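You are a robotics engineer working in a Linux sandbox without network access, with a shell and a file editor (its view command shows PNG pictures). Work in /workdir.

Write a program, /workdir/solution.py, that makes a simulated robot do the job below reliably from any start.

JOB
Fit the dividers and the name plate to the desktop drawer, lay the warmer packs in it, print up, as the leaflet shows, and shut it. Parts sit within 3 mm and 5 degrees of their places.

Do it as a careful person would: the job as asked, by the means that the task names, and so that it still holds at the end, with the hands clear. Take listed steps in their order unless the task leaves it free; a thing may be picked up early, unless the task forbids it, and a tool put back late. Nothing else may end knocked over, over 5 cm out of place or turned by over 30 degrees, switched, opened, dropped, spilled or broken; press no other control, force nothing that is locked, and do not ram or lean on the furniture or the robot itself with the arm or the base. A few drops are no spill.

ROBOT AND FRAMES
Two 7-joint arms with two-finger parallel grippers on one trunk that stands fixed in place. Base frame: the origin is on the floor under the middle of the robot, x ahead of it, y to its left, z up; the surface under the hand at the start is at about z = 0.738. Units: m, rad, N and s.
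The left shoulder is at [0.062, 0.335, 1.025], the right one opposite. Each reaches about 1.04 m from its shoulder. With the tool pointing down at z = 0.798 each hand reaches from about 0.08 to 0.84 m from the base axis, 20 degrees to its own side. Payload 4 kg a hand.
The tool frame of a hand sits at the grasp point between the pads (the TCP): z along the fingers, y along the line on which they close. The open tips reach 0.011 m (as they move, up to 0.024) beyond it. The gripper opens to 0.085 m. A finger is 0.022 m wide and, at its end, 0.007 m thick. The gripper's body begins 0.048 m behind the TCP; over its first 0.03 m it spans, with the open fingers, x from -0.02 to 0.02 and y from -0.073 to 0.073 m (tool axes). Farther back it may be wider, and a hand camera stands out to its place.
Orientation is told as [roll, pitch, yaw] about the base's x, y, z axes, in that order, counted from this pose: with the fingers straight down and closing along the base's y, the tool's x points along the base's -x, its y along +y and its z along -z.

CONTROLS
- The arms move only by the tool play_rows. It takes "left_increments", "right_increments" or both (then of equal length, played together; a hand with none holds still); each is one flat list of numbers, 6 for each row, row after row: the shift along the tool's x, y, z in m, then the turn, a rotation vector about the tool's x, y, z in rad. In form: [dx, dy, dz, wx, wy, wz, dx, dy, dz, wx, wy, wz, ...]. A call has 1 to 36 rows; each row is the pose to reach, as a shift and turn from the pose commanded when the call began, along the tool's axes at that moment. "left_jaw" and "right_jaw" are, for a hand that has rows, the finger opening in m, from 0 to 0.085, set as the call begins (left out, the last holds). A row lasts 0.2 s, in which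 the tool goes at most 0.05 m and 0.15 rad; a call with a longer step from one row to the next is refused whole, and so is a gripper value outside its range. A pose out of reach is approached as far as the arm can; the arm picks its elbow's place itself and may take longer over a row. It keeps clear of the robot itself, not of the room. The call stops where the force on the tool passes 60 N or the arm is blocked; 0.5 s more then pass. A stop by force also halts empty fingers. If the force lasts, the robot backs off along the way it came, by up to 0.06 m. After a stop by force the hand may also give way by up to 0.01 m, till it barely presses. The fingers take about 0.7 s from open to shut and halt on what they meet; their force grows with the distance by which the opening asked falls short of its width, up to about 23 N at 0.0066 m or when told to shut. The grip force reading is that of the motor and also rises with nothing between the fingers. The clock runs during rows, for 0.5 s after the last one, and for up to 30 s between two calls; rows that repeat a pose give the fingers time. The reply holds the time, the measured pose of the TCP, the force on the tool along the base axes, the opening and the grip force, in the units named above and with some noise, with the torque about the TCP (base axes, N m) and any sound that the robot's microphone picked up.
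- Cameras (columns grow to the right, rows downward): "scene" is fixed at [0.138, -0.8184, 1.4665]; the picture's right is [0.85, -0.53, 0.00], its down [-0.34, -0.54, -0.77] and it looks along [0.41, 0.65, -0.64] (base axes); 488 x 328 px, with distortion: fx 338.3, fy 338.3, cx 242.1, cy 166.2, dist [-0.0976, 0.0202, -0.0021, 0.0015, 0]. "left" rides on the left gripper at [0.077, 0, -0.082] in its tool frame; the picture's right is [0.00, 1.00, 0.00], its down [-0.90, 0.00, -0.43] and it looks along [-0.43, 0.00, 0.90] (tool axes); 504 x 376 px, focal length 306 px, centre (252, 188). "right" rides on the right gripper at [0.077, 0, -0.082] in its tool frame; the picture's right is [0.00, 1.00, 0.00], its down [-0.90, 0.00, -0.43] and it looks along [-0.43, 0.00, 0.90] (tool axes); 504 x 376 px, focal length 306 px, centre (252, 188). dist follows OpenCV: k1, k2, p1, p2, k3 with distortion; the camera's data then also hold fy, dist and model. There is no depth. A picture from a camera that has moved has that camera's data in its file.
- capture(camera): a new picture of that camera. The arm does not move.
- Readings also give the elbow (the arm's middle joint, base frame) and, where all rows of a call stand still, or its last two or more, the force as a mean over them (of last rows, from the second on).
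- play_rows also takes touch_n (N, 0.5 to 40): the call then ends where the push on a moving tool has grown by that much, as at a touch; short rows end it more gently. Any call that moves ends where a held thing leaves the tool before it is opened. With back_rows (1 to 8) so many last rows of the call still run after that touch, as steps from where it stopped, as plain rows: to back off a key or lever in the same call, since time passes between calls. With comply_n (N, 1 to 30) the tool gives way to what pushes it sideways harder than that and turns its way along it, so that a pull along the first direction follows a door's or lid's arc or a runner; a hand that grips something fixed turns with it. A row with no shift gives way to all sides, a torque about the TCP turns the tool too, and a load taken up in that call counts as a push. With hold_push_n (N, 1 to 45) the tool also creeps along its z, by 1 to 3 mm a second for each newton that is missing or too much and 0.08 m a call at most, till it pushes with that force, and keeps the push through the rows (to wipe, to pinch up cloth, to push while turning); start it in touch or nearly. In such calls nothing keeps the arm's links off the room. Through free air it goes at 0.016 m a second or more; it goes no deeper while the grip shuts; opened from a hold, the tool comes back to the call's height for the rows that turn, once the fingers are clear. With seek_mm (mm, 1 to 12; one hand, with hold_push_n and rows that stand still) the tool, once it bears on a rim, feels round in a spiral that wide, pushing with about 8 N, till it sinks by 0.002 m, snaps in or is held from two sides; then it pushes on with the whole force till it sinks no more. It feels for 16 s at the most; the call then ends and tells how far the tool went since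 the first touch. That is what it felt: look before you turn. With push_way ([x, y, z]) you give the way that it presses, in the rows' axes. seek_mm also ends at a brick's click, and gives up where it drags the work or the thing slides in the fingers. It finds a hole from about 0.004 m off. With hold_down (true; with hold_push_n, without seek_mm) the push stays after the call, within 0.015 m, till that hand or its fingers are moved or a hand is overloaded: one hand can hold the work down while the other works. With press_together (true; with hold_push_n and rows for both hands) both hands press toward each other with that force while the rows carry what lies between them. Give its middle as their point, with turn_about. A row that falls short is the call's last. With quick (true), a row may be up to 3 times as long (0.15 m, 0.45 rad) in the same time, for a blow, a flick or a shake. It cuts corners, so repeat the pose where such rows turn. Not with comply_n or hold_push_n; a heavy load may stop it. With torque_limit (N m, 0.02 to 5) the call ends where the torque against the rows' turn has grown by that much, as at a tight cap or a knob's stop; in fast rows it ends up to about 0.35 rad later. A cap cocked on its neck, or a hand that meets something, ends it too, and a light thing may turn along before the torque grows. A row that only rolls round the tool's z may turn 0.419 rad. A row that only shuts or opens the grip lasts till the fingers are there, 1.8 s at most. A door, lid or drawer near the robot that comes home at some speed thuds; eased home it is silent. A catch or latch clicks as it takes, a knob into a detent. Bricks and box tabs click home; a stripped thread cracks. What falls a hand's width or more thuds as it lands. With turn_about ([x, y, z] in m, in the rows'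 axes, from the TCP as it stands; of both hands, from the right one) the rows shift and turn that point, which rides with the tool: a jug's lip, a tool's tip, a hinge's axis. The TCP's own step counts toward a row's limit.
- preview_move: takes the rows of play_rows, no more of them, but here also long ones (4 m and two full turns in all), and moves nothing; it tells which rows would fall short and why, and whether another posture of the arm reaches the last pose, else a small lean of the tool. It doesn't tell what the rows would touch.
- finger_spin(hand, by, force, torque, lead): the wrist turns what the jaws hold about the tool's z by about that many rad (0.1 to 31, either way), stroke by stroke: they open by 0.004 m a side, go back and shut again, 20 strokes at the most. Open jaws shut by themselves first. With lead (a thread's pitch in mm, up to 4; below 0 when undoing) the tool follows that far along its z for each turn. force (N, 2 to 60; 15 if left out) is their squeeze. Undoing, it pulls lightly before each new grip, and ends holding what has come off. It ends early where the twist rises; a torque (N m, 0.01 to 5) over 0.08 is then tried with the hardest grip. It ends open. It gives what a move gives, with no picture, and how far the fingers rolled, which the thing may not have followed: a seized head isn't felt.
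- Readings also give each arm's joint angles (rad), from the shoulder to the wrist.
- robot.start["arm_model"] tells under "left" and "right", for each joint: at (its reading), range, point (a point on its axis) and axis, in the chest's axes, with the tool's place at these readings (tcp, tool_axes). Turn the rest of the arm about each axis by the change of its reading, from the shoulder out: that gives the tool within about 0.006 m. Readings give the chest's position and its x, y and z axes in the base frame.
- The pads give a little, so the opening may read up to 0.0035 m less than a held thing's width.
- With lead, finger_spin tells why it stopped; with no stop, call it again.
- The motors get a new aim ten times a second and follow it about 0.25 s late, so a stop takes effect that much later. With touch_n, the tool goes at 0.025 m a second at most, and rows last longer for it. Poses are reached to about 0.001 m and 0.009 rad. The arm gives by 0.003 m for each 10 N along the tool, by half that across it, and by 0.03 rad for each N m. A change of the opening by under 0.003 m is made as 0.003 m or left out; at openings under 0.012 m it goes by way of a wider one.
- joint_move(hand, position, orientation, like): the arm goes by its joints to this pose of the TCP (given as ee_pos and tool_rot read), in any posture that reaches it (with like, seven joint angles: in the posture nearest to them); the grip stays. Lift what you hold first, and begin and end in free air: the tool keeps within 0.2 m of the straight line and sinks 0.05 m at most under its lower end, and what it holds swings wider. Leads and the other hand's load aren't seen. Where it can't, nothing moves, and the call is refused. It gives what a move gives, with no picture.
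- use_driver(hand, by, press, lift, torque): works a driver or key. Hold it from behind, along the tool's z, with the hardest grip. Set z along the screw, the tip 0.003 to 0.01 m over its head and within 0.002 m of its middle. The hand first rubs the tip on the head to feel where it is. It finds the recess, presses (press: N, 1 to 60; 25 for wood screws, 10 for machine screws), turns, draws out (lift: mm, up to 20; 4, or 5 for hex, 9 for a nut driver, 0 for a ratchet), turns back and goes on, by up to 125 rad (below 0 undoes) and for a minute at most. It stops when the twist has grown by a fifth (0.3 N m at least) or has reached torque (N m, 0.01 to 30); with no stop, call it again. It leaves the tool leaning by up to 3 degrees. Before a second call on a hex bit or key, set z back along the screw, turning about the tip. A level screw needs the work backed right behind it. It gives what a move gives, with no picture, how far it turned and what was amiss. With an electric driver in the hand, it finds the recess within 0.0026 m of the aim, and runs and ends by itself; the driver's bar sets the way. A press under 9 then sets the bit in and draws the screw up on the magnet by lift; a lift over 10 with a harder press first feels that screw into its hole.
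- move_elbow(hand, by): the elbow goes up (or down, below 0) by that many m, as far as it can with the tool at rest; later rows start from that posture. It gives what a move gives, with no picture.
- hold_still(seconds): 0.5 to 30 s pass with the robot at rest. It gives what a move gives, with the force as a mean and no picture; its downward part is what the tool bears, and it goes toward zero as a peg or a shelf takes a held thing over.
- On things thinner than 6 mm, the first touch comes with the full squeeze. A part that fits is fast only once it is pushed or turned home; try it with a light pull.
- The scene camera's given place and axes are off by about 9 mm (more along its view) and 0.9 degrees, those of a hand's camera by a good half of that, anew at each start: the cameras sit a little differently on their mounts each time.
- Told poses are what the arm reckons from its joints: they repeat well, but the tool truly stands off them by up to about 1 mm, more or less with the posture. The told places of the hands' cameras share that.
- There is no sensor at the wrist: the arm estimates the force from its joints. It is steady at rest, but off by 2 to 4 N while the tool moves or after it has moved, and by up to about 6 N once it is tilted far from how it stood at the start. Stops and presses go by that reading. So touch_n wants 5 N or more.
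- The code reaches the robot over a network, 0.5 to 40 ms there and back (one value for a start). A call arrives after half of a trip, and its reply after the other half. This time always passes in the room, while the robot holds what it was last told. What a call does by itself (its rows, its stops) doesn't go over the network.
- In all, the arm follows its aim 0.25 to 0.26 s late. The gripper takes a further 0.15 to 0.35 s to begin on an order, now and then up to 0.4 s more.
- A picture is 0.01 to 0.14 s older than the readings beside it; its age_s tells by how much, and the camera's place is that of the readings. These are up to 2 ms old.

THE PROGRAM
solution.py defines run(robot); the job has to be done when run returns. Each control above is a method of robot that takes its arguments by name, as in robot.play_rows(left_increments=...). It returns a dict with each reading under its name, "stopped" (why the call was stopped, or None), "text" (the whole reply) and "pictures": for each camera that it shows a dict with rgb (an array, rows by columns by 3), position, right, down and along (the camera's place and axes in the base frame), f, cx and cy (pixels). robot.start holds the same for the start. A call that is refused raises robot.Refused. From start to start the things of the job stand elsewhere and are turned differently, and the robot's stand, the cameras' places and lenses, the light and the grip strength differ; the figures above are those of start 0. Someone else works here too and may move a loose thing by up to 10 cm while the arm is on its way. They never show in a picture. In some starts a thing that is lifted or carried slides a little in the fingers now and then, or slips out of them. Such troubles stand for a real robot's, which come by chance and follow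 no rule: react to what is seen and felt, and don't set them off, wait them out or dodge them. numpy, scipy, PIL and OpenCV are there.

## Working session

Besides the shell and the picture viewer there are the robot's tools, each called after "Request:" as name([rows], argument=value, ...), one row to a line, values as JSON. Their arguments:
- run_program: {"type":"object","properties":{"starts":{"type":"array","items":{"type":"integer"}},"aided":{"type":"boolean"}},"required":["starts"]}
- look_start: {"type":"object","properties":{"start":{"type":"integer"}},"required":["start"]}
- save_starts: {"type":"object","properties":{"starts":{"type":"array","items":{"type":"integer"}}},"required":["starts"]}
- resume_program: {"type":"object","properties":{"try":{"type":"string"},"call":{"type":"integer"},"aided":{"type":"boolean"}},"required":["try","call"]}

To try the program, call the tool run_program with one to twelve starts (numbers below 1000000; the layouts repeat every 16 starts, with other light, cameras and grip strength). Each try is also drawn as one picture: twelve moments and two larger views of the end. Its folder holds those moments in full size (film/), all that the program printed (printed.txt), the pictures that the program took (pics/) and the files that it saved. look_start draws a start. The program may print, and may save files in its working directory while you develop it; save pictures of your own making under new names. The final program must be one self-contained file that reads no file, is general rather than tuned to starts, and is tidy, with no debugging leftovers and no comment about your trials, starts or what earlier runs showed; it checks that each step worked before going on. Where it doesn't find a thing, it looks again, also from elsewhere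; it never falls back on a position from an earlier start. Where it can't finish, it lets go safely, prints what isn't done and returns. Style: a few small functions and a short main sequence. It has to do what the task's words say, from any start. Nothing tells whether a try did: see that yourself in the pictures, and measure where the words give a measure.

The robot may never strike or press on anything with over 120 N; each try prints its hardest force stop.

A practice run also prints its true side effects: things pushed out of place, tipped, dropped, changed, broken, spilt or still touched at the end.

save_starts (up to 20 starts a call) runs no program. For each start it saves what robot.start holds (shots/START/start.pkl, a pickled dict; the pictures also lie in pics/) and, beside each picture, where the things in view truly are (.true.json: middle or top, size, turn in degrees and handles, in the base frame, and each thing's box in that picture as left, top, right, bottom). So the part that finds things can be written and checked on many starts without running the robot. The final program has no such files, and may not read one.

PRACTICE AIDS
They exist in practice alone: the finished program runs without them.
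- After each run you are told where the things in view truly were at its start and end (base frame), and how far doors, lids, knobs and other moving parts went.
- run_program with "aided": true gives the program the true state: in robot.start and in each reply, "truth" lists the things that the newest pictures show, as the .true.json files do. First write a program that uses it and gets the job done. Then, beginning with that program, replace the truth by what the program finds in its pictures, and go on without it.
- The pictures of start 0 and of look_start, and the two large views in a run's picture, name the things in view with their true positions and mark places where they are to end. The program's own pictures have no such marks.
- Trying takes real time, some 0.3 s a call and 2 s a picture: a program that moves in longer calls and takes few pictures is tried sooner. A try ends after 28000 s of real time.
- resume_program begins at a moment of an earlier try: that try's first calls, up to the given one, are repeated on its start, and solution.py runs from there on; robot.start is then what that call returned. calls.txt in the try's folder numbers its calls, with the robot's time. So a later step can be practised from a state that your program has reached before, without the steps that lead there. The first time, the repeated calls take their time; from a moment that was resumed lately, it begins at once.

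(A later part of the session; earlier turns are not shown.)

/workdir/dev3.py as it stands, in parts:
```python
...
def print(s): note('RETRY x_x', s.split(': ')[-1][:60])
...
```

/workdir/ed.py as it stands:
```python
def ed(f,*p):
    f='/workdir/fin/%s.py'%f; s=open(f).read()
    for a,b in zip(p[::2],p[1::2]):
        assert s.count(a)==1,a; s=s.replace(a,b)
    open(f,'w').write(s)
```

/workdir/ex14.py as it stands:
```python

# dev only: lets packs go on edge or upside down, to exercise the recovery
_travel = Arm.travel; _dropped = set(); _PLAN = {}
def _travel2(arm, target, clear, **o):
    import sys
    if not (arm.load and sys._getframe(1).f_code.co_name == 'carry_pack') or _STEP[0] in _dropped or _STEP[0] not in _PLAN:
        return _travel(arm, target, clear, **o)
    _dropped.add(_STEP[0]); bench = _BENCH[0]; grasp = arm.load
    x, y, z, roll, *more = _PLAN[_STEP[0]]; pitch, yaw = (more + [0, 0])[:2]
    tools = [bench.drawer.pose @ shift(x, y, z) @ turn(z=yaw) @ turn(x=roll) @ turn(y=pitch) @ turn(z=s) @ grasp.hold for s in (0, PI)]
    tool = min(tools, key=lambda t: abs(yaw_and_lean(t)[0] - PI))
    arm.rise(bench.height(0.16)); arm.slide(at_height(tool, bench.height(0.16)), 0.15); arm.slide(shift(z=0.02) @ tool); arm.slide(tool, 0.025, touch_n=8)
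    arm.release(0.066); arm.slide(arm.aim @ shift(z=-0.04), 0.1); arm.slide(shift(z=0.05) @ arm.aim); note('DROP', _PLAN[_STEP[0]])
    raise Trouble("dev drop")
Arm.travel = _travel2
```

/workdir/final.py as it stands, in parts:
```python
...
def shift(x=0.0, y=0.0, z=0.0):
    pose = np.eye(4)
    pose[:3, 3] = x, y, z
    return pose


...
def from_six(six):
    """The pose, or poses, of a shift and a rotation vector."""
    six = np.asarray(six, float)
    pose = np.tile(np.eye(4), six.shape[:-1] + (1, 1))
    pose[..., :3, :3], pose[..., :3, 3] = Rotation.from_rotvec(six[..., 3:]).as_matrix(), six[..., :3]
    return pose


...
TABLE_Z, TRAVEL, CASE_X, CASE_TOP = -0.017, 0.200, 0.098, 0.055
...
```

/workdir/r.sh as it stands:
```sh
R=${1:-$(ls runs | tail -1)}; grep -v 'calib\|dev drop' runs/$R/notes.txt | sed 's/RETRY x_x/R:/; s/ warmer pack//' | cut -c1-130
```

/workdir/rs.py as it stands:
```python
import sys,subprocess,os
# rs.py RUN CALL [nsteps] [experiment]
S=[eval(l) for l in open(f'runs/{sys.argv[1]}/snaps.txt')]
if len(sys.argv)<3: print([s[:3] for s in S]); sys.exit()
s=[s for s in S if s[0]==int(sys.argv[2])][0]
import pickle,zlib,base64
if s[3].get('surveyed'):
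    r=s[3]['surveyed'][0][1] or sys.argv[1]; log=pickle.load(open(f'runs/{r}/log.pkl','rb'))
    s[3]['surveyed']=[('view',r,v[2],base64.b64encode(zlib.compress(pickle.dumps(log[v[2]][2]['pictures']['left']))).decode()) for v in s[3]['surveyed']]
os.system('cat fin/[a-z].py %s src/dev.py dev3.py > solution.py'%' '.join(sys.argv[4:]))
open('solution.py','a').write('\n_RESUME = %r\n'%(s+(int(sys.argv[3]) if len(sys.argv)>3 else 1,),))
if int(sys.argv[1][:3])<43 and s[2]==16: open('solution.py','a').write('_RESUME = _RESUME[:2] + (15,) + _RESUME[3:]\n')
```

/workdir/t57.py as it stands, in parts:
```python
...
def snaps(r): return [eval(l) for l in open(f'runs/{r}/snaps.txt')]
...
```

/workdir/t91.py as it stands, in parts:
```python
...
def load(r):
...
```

Request:
run_program(starts=[88], aided=true)

```text
start 88: the program ran to its end; ended at 67 s after 26 calls; force stops 0; side effects: none; picture: runs/064_start88/film.png
truly, at the start (base frame, m): long divider middle [0.576, 0.434, 0.769], turned 10.0 degrees; short divider middle [0.491, 0.454, 0.769], turned 10.0 degrees; short divider middle [0.485, 0.488, 0.769], turned 10.0 degrees; short divider middle [0.479, 0.523, 0.769], turned 10.0 degrees; name plate middle [0.629, 0.535, 0.771], turned -80.0 degrees; foot warmer pack middle [0.531, -0.14, 0.763], turned -76.0 degrees; foot warmer pack middle [0.637, -0.209, 0.763], turned -77.0 degrees; foot warmer pack middle [0.728, -0.192, 0.763], turned 104.0 degrees; foot warmer pack middle [0.802, -0.089, 0.763], turned -75.0 degrees; hand warmer pack middle [0.547, -0.226, 0.763], turned -83.0 degrees; hand warmer pack middle [0.621, -0.123, 0.763], turned 99.0 degrees; hand warmer pack middle [0.712, -0.106, 0.763], turned -82.0 degrees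; hand warmer pack middle [0.818, -0.175, 0.763], turned -81.0 degrees; desktop drawer middle [0.536, 0.151, 0.774], slid to 0.1882 (shut 0.0, open 0.2); divider tray middle [0.566, 0.493, 0.756], turned -80.0 degrees; desktop drawer unit middle [0.76, 0.198, 0.783], turned -78.0 degrees
truly, at the end (base frame, m): long divider middle [0.576, 0.434, 0.769], turned 10.0 degrees; short divider middle [0.491, 0.454, 0.769], turned 10.0 degrees; short divider middle [0.485, 0.488, 0.769], turned 10.0 degrees; short divider middle [0.479, 0.523, 0.769], turned 10.0 degrees; name plate middle [0.629, 0.535, 0.771], turned -80.0 degrees; foot warmer pack middle [0.531, -0.14, 0.763], turned -76.0 degrees; foot warmer pack middle [0.637, -0.209, 0.763], turned -77.0 degrees; foot warmer pack middle [0.728, -0.192, 0.763], turned 104.0 degrees; foot warmer pack middle [0.802, -0.089, 0.763], turned -75.0 degrees; hand warmer pack middle [0.547, -0.226, 0.763], turned -83.0 degrees; hand warmer pack middle [0.621, -0.123, 0.763], turned 99.0 degrees; hand warmer pack middle [0.712, -0.106, 0.763], turned -82.0 degrees; hand warmer pack middle [0.818, -0.175, 0.763], turned -81.0 degrees; divider tray middle [0.566, 0.493, 0.756], turned -80.0 degrees
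truly, parts that move: desktop drawer slides from 0 (shut) to 200 (open) mm: 188.2 at the start, 188.2 to 188.2 on the way, 188.2 at the end
```

```bash
cd /workdir && R=$(ls runs | tail -1); cat runs/$R/notes.txt; python rs.py $R; python - <<'E'
S=[eval(l) for l in open('/workdir/runs/040_start72/snaps.txt')]
s=[s for s in S if s[2]==14][0]
print({k:(str(v)[:90]) for k,v in s[3].items()}); print(s[3]['right'].keys())
E
```

```text
14 calibrated right 1 [-3.1 2.6 -4.7 -3.1 -2.6 14.4] [570.1 159.7 763.5 0.0 0.0 206.6]
25 calibrated left 1 [-8.2 -1.0 4.3 -0.5 3.0 3.1] [570.0 157.9 763.2 0.0 0.0 203.2]
[(0, 'step', 1)]
{'left': "{'side': 'left', 'sign': 1, 'base': ('np', [[1.0, 0.0, 0.0, 0.0], [0.0, 1.0, 0.0, 0.0], [0", 'right': "{'side': 'right', 'sign': -1, 'base': ('np', [[0.999999212209825, -0.001255220988169981, 0", 'drawer': "('thing', 'drawer', 'DIVIDED_DRAWER', ('np', [[0.9790151014096611, -0.20378771114036068, 0", 'case': "('thing', 'case', 'CASE', ('np', [[0.9790151014096611, -0.20378771114036068, 0.0, 0.655133", 'tray': "('thing', 'tray', 'TRAY', ('np', [[0.9842132424057757, -0.1769867042269223, 0.0, 0.5644698", 'waiting': "[('thing', 'name plate', 'PLATE', ('np', [[-0.1769867042269221, -0.9842132424057757, 0.0, ", 'packs': "[('thing', 'hand warmer pack', 'PACK', ('np', [[0.9934395242754113, -0.11435591787943065, ", 'fitted': "[('seat', 4), ('seat', 5), ('seat', 6), ('seat', 7), ('seat', 8), ('seat', 9), ('seat', 10", 'loose': 'None', 'surveyed': "[('view', None, 220), ('view', None, 222), ('view', None, 224)]"}
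dict_keys(['side', 'sign', 'base', 'mount', 'aim', 'load', 'shoulder', 'rest'])
```

```bash
cd /workdir && python - <<'E'
from final import *
import os
s=[s for s in map(eval,open('runs/040_start72/snaps.txt')) if s[2]==14][0]; n=eval(open('runs/064_start88/snaps.txt').readline())
six=lambda t: from_six(np.array(t.split(),float)/1000); N=lambda a:('np',a.tolist())
b=s[3]; b['surveyed']=None; b['packs']=[]
for k in ('left','right'): b[k]=n[3][k]; b[k]['aim']=b[k]['rest']
L,R=six('570.0 157.9 763.2 0.0 0.0 203.2'),six('570.1 159.7 763.5 0.0 0.0 206.6')
b['right'].update(base=N(L@np.linalg.inv(R)),mount=N(six('-3.1 2.6 -4.7 -3.1 -2.6 14.4'))); b['left']['mount']=N(six('-8.2 -1.0 4.3 -0.5 3.0 3.1'))
D=L@shift(-0.0118); b['drawer']=b['drawer'][:3]+(N(D),); b['case']=b['case'][:3]+(N(D@shift(CASE_X)),)
b['loose']=('thing','hand warmer pack','PACK',N(D@shift(0,-0.18,0.08)))
os.makedirs('runs/043_fake88',exist_ok=True); open('runs/043_fake88/snaps.txt','w').write(repr((528,'step',14,b,n[4]))+'\n')
E
python rs.py 043_fake88 528 1
```

```text
(no output)
```

Request:
resume_program(try="057_start88", call=528, aided=true)

```text
start 88: the program ran to its end; ended at 1082 s after 99 calls; force stops 0; side effects: none; picture: runs/065_start88/film.png
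truly, at the start (base frame, m): long divider middle [0.576, 0.434, 0.769], turned 10.0 degrees; short divider middle [0.491, 0.454, 0.769], turned 10.0 degrees; short divider middle [0.485, 0.488, 0.769], turned 10.0 degrees; short divider middle [0.479, 0.523, 0.769], turned 10.0 degrees; name plate middle [0.629, 0.535, 0.771], turned -80.0 degrees; foot warmer pack middle [0.531, -0.14, 0.763], turned -76.0 degrees; foot warmer pack middle [0.637, -0.209, 0.763], turned -77.0 degrees; foot warmer pack middle [0.728, -0.192, 0.763], turned 104.0 degrees; foot warmer pack middle [0.802, -0.089, 0.763], turned -75.0 degrees; hand warmer pack middle [0.547, -0.226, 0.763], turned -83.0 degrees; hand warmer pack middle [0.621, -0.123, 0.763], turned 99.0 degrees; hand warmer pack middle [0.712, -0.106, 0.763], turned -82.0 degrees; hand warmer pack middle [0.818, -0.175, 0.763], turned -81.0 degrees; desktop drawer middle [0.536, 0.151, 0.774], slid to 0.1882 (shut 0.0, open 0.2); divider tray middle [0.566, 0.493, 0.756], turned -80.0 degrees; desktop drawer unit middle [0.76, 0.198, 0.783], turned -78.0 degrees
truly, at the end (base frame, m): long divider middle [0.559, 0.157, 0.78], turned -78.0 degrees; short divider middle [0.54, 0.245, 0.78], turned 12.0 degrees; short divider middle [0.56, 0.156, 0.78], turned 12.0 degrees; short divider middle [0.577, 0.069, 0.78], turned 12.0 degrees; name plate middle [0.629, 0.535, 0.771], turned -80.0 degrees; foot warmer pack middle [0.635, 0.035, 0.774], turned -78.0 degrees; foot warmer pack middle [0.615, 0.122, 0.774], turned -78.0 degrees; foot warmer pack middle [0.598, 0.21, 0.774], turned 102.0 degrees; foot warmer pack middle [0.58, 0.3, 0.774], turned -78.0 degrees; hand warmer pack middle [0.521, 0.103, 0.774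], turned -78.0 degrees; hand warmer pack middle [0.539, 0.015, 0.774], turned 102.0 degrees; hand warmer pack middle [0.503, 0.191, 0.774], turned -78.0 degrees; hand warmer pack middle [0.483, 0.28, 0.774], turned -78.0 degrees; desktop drawer middle [0.524, 0.149, 0.774], slid to 0.1999 (shut 0.0, open 0.2); divider tray middle [0.566, 0.493, 0.756], turned -80.0 degrees; desktop drawer unit middle [0.76, 0.198, 0.783], turned -78.0 degrees
truly, parts that move: desktop drawer slides from 0 (shut) to 200 (open) mm: 188.2 at the start, 188.2 to 200 on the way, 199.9 at the end
```

```bash
cd /workdir && sh r.sh
```

```text
11 blank hand 0.8051 (-4.3 -200 12.5) tilt 89 [([1.0, 1.0, -1.0], 90)]
16 toppled
16 R: a hand did not lie print up.
33 studied (-1.38 -216 -1.78) tilt 12
38 drag hand (-1.51 -240 -1.78)
42 miss None
44 miss None
44 R: a hand does not lie in its place.
56 studied (-2.42 -239 0.463) tilt 18
61 drag hand (-2.52 -247 0.463)
65 miss None
67 miss None
67 R: a hand does not lie in its place.
79 studied (-1.64 -242 0.369) tilt 17
87 took 0.05742 (0.0568) 0.06042 lean 7
100 miss 0.0008963
```

```bash
cd /workdir && python -c "
from ed import ed
ed('z','ATTEMPTS = 8 ','ATTEMPTS = 12')" && cat > cfg.py <<'E'
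_PLAN={7:(0.045,-0.045,0.11,1.35),8:(0.16,-0.3,0.04,0,-1.95,1.57),9:(0.0,-0.225,0.1,1.2),10:(-0.045,-0.135,0.11,1.45),11:(0.0,-0.21,0.11,-1.3),12:(0.05,-0.3,0.07,1.6),13:(-0.045,-0.04,0.11,1.5),14:(0.0,-0.215,0.045,0,-1.95,1.57)}
E
python rs.py 040_start67 180 8 ex14.py cfg.py
```

```text
(no output)
```

Request:
resume_program(try="040_start67", call=180, aided=true)

```text
start 67: the program ran to its end; ended at 1046 s after 466 calls; force stops 0; side effects: none; picture: runs/066_start67/film.png
truly, at the start (base frame, m): long divider middle [0.566, 0.344, 0.766], turned -5.0 degrees; short divider middle [0.49, 0.387, 0.766], turned -5.0 degrees; short divider middle [0.493, 0.421, 0.766], turned -5.0 degrees; short divider middle [0.497, 0.456, 0.766], turned -5.0 degrees; name plate middle [0.645, 0.427, 0.768], turned -95.0 degrees; foot warmer pack middle [0.447, -0.261, 0.76], turned -82.0 degrees; foot warmer pack middle [0.546, -0.341, 0.76], turned -83.0 degrees; foot warmer pack middle [0.638, -0.333, 0.76], turned 98.0 degrees; foot warmer pack middle [0.722, -0.238, 0.76], turned -81.0 degrees; hand warmer pack middle [0.443, -0.336, 0.76], turned -83.0 degrees; hand warmer pack middle [0.539, -0.253, 0.76], turned 93.0 degrees; hand warmer pack middle [0.63, -0.246, 0.76], turned -88.0 degrees; hand warmer pack middle [0.73, -0.326, 0.76], turned -87.0 degrees; warmer tray middle [0.588, -0.293, 0.749], turned -85.0 degrees; desktop drawer middle [0.498, 0.042, 0.772], slid to 0.1802 (shut 0.0, open 0.2); desktop drawer unit middle [0.719, 0.056, 0.78], turned -86.0 degrees
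truly, at the end (base frame, m): long divider middle [0.514, 0.044, 0.777], turned -86.0 degrees; short divider middle [0.508, 0.134, 0.777], turned 4.0 degrees; short divider middle [0.514, 0.044, 0.777], turned 4.0 degrees; short divider middle [0.52, -0.046, 0.777], turned 3.0 degrees; name plate middle [0.645, 0.427, 0.768], turned -95.0 degrees; foot warmer pack middle [0.554, 0.182, 0.771], turned -86.0 degrees; foot warmer pack middle [0.528, -0.21, 0.764], turned 95.0 degrees; foot warmer pack middle [0.56, 0.092, 0.771], turned 93.0 degrees; foot warmer pack middle [0.563, 0.017, 0.789], turned 3.0 degrees; hand warmer pack middle [0.443, -0.337, 0.76], turned -83.0 degrees; hand warmer pack middle [0.528, -0.266, 0.76], turned 95.0 degrees; hand warmer pack middle [0.622, -0.245, 0.76], turned -89.0 degrees; hand warmer pack middle [0.733, -0.339, 0.76], turned -85.0 degrees; warmer tray middle [0.588, -0.294, 0.749], turned -85.0 degrees; divider tray middle [0.572, 0.404, 0.753], turned -95.0 degrees; desktop drawer middle [0.479, 0.041, 0.772], slid to 0.1998 (shut 0.0, open 0.2)
truly, parts that move: desktop drawer slides from 0 (shut) to 200 (open) mm: 180.2 at the start, 180.2 to 200 on the way, 199.8 at the end
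```

```bash
cd /workdir && sed -i "s/calib\\\\|dev drop/calib\\\\|dev drop\\\\|did not lie print\\\\|miss None/" r.sh; sh r.sh
```

```text
11 took 0.056 (0.0561) 0.07 lean 3
19 DROP (0.045, -0.045, 0.11, 1.35)
31 blank foot 0.6637 (47.4 -28.8 27.4) tilt 90 [([-0.0, -0.0, 1.0], 90)]
37 studied (-85.4 -301 -0.325) tilt 0
45 took 0.056 (0.0561) 0.07 lean 3
59 miss 0.000565
70 took 0.056 (0.0561) 0.07 lean 0
78 DROP (0.16, -0.3, 0.04, 0, -1.95, 1.57)
91 blank foot 0.917 (207 -308 1.88) tilt 0 [([-1.0, 1.0, 0.0], 177)]
99 took 0.0544 (0.0565) 0.0684 lean 52
106 turned lean 60 camera -0.8674 (-0.284 1.14 -0.428 1.04 -0.693 1.25 -1.14)
118 blank foot 0.648 (39.7 -21.3 11.2) tilt 66 [([8.0, -7.0, 17.0], 90)]
124 studied (148 -148 65.5) tilt 1
131 took 0.056 (0.0561) 0.07 lean 0
144 miss 0.0008627
154 took 0.056 (0.0561) 0.07 lean 0
162 DROP (0.0, -0.225, 0.1, 1.2)
174 blank foot 0.8745 (9.03 -241 0.621) tilt 18 [([-1.0, 0.0, 1.0], 164)]
182 R: the foot is not in the fingers.
199 blank foot 0.9496 (12.7 -242 1.51) tilt 20 [([-1.0, 1.0, -0.0], 162)]
204 drag foot (-1.91 -258 1.51)
219 blank foot 0.9216 (-1.09 -254 3.62) tilt 0 [([-1.0, 1.0, -0.0], 180)]
231 R: the right hand does not get to [ 0.604 -0.204  0.861].
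248 blank foot 0.9258 (-1.31 -254 3.74) tilt 0 [([-1.0, 1.0, -0.0], 180)]
260 R: the right hand does not get to [ 0.583 -0.206  0.861].
274 blank foot 0.9329 (-1.25 -255 3.58) tilt 0 [([-1.0, 1.0, -0.0], 180)]
286 R: the right hand does not get to [ 0.604 -0.205  0.861].
303 blank foot 0.9138 (-1.09 -254 3.25) tilt 0 [([-1.0, 1.0, 0.0], 180)]
315 R: the right hand does not get to [ 0.604 -0.205  0.861].
332 blank foot 0.9262 (-1 -254 3.19) tilt 0 [([-1.0, 1.0, 0.0], 180)]
344 R: the right hand does not get to [ 0.604 -0.204  0.861].
362 blank foot 0.9199 (-1.16 -254 3.53) tilt 0 [([-1.0, 1.0, -0.0], 180)]
374 R: the right hand does not get to [ 0.604 -0.204  0.861].
392 blank foot 0.9421 (-1.49 -254 3.98) tilt 0 [([-1.0, 1.0, -1.0], 180)]
404 R: the right hand does not get to [ 0.604 -0.204  0.861].
422 blank foot 0.9165 (-1.14 -254 3.11) tilt 0 [([-1.0, 1.0, 0.0], 180)]
434 R: the right hand does not get to [ 0.583 -0.206  0.861].
448 blank foot 0.9499 (-0.864 -255 3.79) tilt 0 [([-1.0, 1.0, -0.0], 180)]
460 R: the right hand does not get to [ 0.604 -0.205  0.861].
467 R: lay a foot, lay a foot warmer pack, lay a hand w
```

```bash
cd /workdir && python - <<'E'
import pickle,numpy as np
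from final import *
np.set_printoptions(precision=2,suppress=True,linewidth=200)
log=pickle.load(open('runs/066_start67/log.pkl','rb'))
print(np.array(eval(open('runs/066_start67/snaps.txt').readline())[4]['arm_model']['right']['range']).T)
for i in list(range(175,183))+list(range(219,232)):
    n,kw,r,st=log[i]
    if n!='capture': print(i,st.split('>')[-5:-2],np.array(r['right_ee_pos']),np.array(r['right_tool_rot']),np.array(r['right_joint angles']),r['right_opening'],kw.get('right_jaw'),r['stopped'],[l for l in r['text'].split('\n') if 'reach' in l][:1])
E
```

```text
[[-3.05 -2.2  -3.05  0.03 -3.05 -2.04 -3.05]
 [ 3.05  2.2   3.05  2.53  3.05  2.04  3.05]]
175 ['_travel2', 'travel', 'move'] [ 0.47 -0.2   0.84] [ 0.14  0.43 -2.92] [ 0.54  0.44  0.06  2.25  1.25  0.23 -1.49] 0.0685 0.06837621146528315 None []
177 ['_travel2', 'travel', 'move'] [ 0.49 -0.2   0.81] [ 0.14  0.42 -2.91] [ 0.62  0.56  0.23  2.24  1.77  0.11 -2.  ] 0.0632 0.06337621146528315 None []
179 ['g', 'take', 'move'] [ 0.49 -0.2   0.8 ] [ 0.14  0.42 -2.91] [ 0.58  0.57  0.18  2.23  1.81  0.14 -2.04] 0.0632 None None []
180 ['g', 'take', 'slide'] [ 0.5  -0.2   0.78] [ 0.14  0.43 -2.91] [ 0.43  0.63  0.    2.22  2.    0.25 -2.2 ] 0.0632 None None []
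181 ['g', 'take', 'grip'] [ 0.5  -0.2   0.78] [ 0.14  0.43 -2.91] [ 0.43  0.63 -0.    2.22  2.    0.25 -2.2 ] 0.0504 0.04837621146528315 None []
182 ['let_go', 'release', 'grip'] [ 0.5  -0.2   0.78] [ 0.14  0.42 -2.91] [ 0.44  0.63  0.01  2.22  1.99  0.24 -2.19] 0.0531 0.0534 None []
219 ['_travel2', 'travel', 'move'] [ 0.6  -0.2   0.87] [-0.05 -0.55 -2.99] [ 0.2   1.26  0.07  0.37 -0.14  2.05 -0.05] 0.0783 0.0784 None ['right hand out of reach, approached as far as the arm can: row 16 (row 16: joint 6 at its end (1 is at the shoulder); short by 0.004 m and 0.052 rad)']
220 ['_travel2', 'travel', 'move'] [ 0.6  -0.2   0.87] [-0.04 -0.55 -3.  ] [ 0.18  1.27 -0.07  0.37 -0.02  2.05 -0.1 ] 0.0783 0.0784 None ['right hand out of reach, approached as far as the arm can: row 2 (row 2: joint 6 at its end (1 is at the shoulder); short by 0.004 m and 0.052 rad)']
221 ['_travel2', 'travel', 'move'] [ 0.6  -0.2   0.86] [-0.04 -0.55 -3.02] [ 0.18  1.27 -0.07  0.38 -0.02  2.05 -0.11] 0.0783 0.0784 None ['right hand out of reach, approached as far as the arm can: row 2 (row 2: joint 6 at its end (1 is at the shoulder); short by 0.004 m and 0.035 rad)']
222 ['_travel2', 'travel', 'move'] [ 0.6  -0.2   0.86] [-0.02 -0.55 -3.05] [ 0.19  1.27  0.    0.38 -0.07  2.04 -0.11] 0.0783 0.0784 None ['right hand out of reach, approached as far as the arm can: row 3 (row 3: joint 6 at its end (1 is at the shoulder); short by 0.004 m and 0.052 rad)']
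223 ['park', 'rise', 'move'] [ 0.6  -0.2   0.88] [-0.02 -0.55 -3.04] [ 0.17  1.25 -0.09  0.39  0.    2.05 -0.13] 0.0783 None None ['right hand out of reach, approached as far as the arm can: row 2 (row 2: joint 6 at its end (1 is at the shoulder); short by 0.008 m and 0.0 rad)']
224 ['park', 'rise', 'move'] [ 0.6  -0.21  0.88] [-0.02 -0.55 -3.04] [ 0.17  1.24 -0.09  0.39  0.    2.06 -0.13] 0.0783 None None ['right hand out of reach, approached as far as the arm can: row 2 (row 2: joint 6 at its end (1 is at the shoulder); short by 0.016 m and 0.0 rad)']
225 ['park', 'rise', 'move'] [ 0.6  -0.21  0.89] [-0.02 -0.54 -3.04] [ 0.17  1.21 -0.09  0.41  0.    2.05 -0.13] 0.0783 None None ['right hand out of reach, approached as far as the arm can: row 2 (row 2: joint 6 at its end (1 is at the shoulder); short by 0.013 m and 0.0 rad)']
226 ['park', 'rise', 'move'] [ 0.6  -0.21  0.91] [-0.02 -0.51 -3.05] [ 0.13  1.18 -0.32  0.44  0.18  2.04 -0.2 ] 0.0783 None None ['right hand out of reach, approached as far as the arm can: row 3 (row 3: joint 6 at its end (1 is at the shoulder); short by 0.017 m and 0.035 rad)']
227 ['_travel2', 'travel', 'move'] [ 0.6 -0.2  0.9] [-0.02 -0.53 -3.05] [ 0.17  1.2  -0.11  0.42  0.01  2.05 -0.15] 0.0783 0.0784 None ['right hand out of reach, approached as far as the arm can: row 2 (row 2: joint 6 at its end (1 is at the shoulder); short by 0.014 m and 0.035 rad)']
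228 ['_travel2', 'travel', 'move'] [ 0.6  -0.21  0.88] [-0.01 -0.54 -3.06] [ 0.19  1.23  0.02  0.4  -0.09  2.05 -0.12] 0.0783 0.0784 None ['right hand out of reach, approached as far as the arm can: row 2 (row 2: joint 6 at its end (1 is at the shoulder); short by 0.01 m and 0.035 rad)']
229 ['_travel2', 'travel', 'move'] [ 0.6  -0.21  0.88] [-0.01 -0.54 -3.06] [ 0.19  1.24  0.02  0.41 -0.09  2.04 -0.12] 0.0783 0.0784 None ['right hand out of reach, approached as far as the arm can: row 2 (row 2: joint 6 at its end (1 is at the shoulder); short by 0.01 m and 0.035 rad)']
230 ['_travel2', 'travel', 'move'] [ 0.6  -0.21  0.87] [-0.01 -0.54 -3.06] [ 0.19  1.25  0.02  0.38 -0.09  2.05 -0.12] 0.0783 0.0784 None ['right hand out of reach, approached as far as the arm can: row 2 (row 2: joint 6 at its end (1 is at the shoulder); short by 0.009 m and 0.052 rad)']
231 ['let_go', 'release', 'grip'] [ 0.6  -0.21  0.87] [-0.01 -0.54 -3.06] [ 0.19  1.25  0.02  0.38 -0.09  2.05 -0.12] 0.0813 0.0813 None []
```

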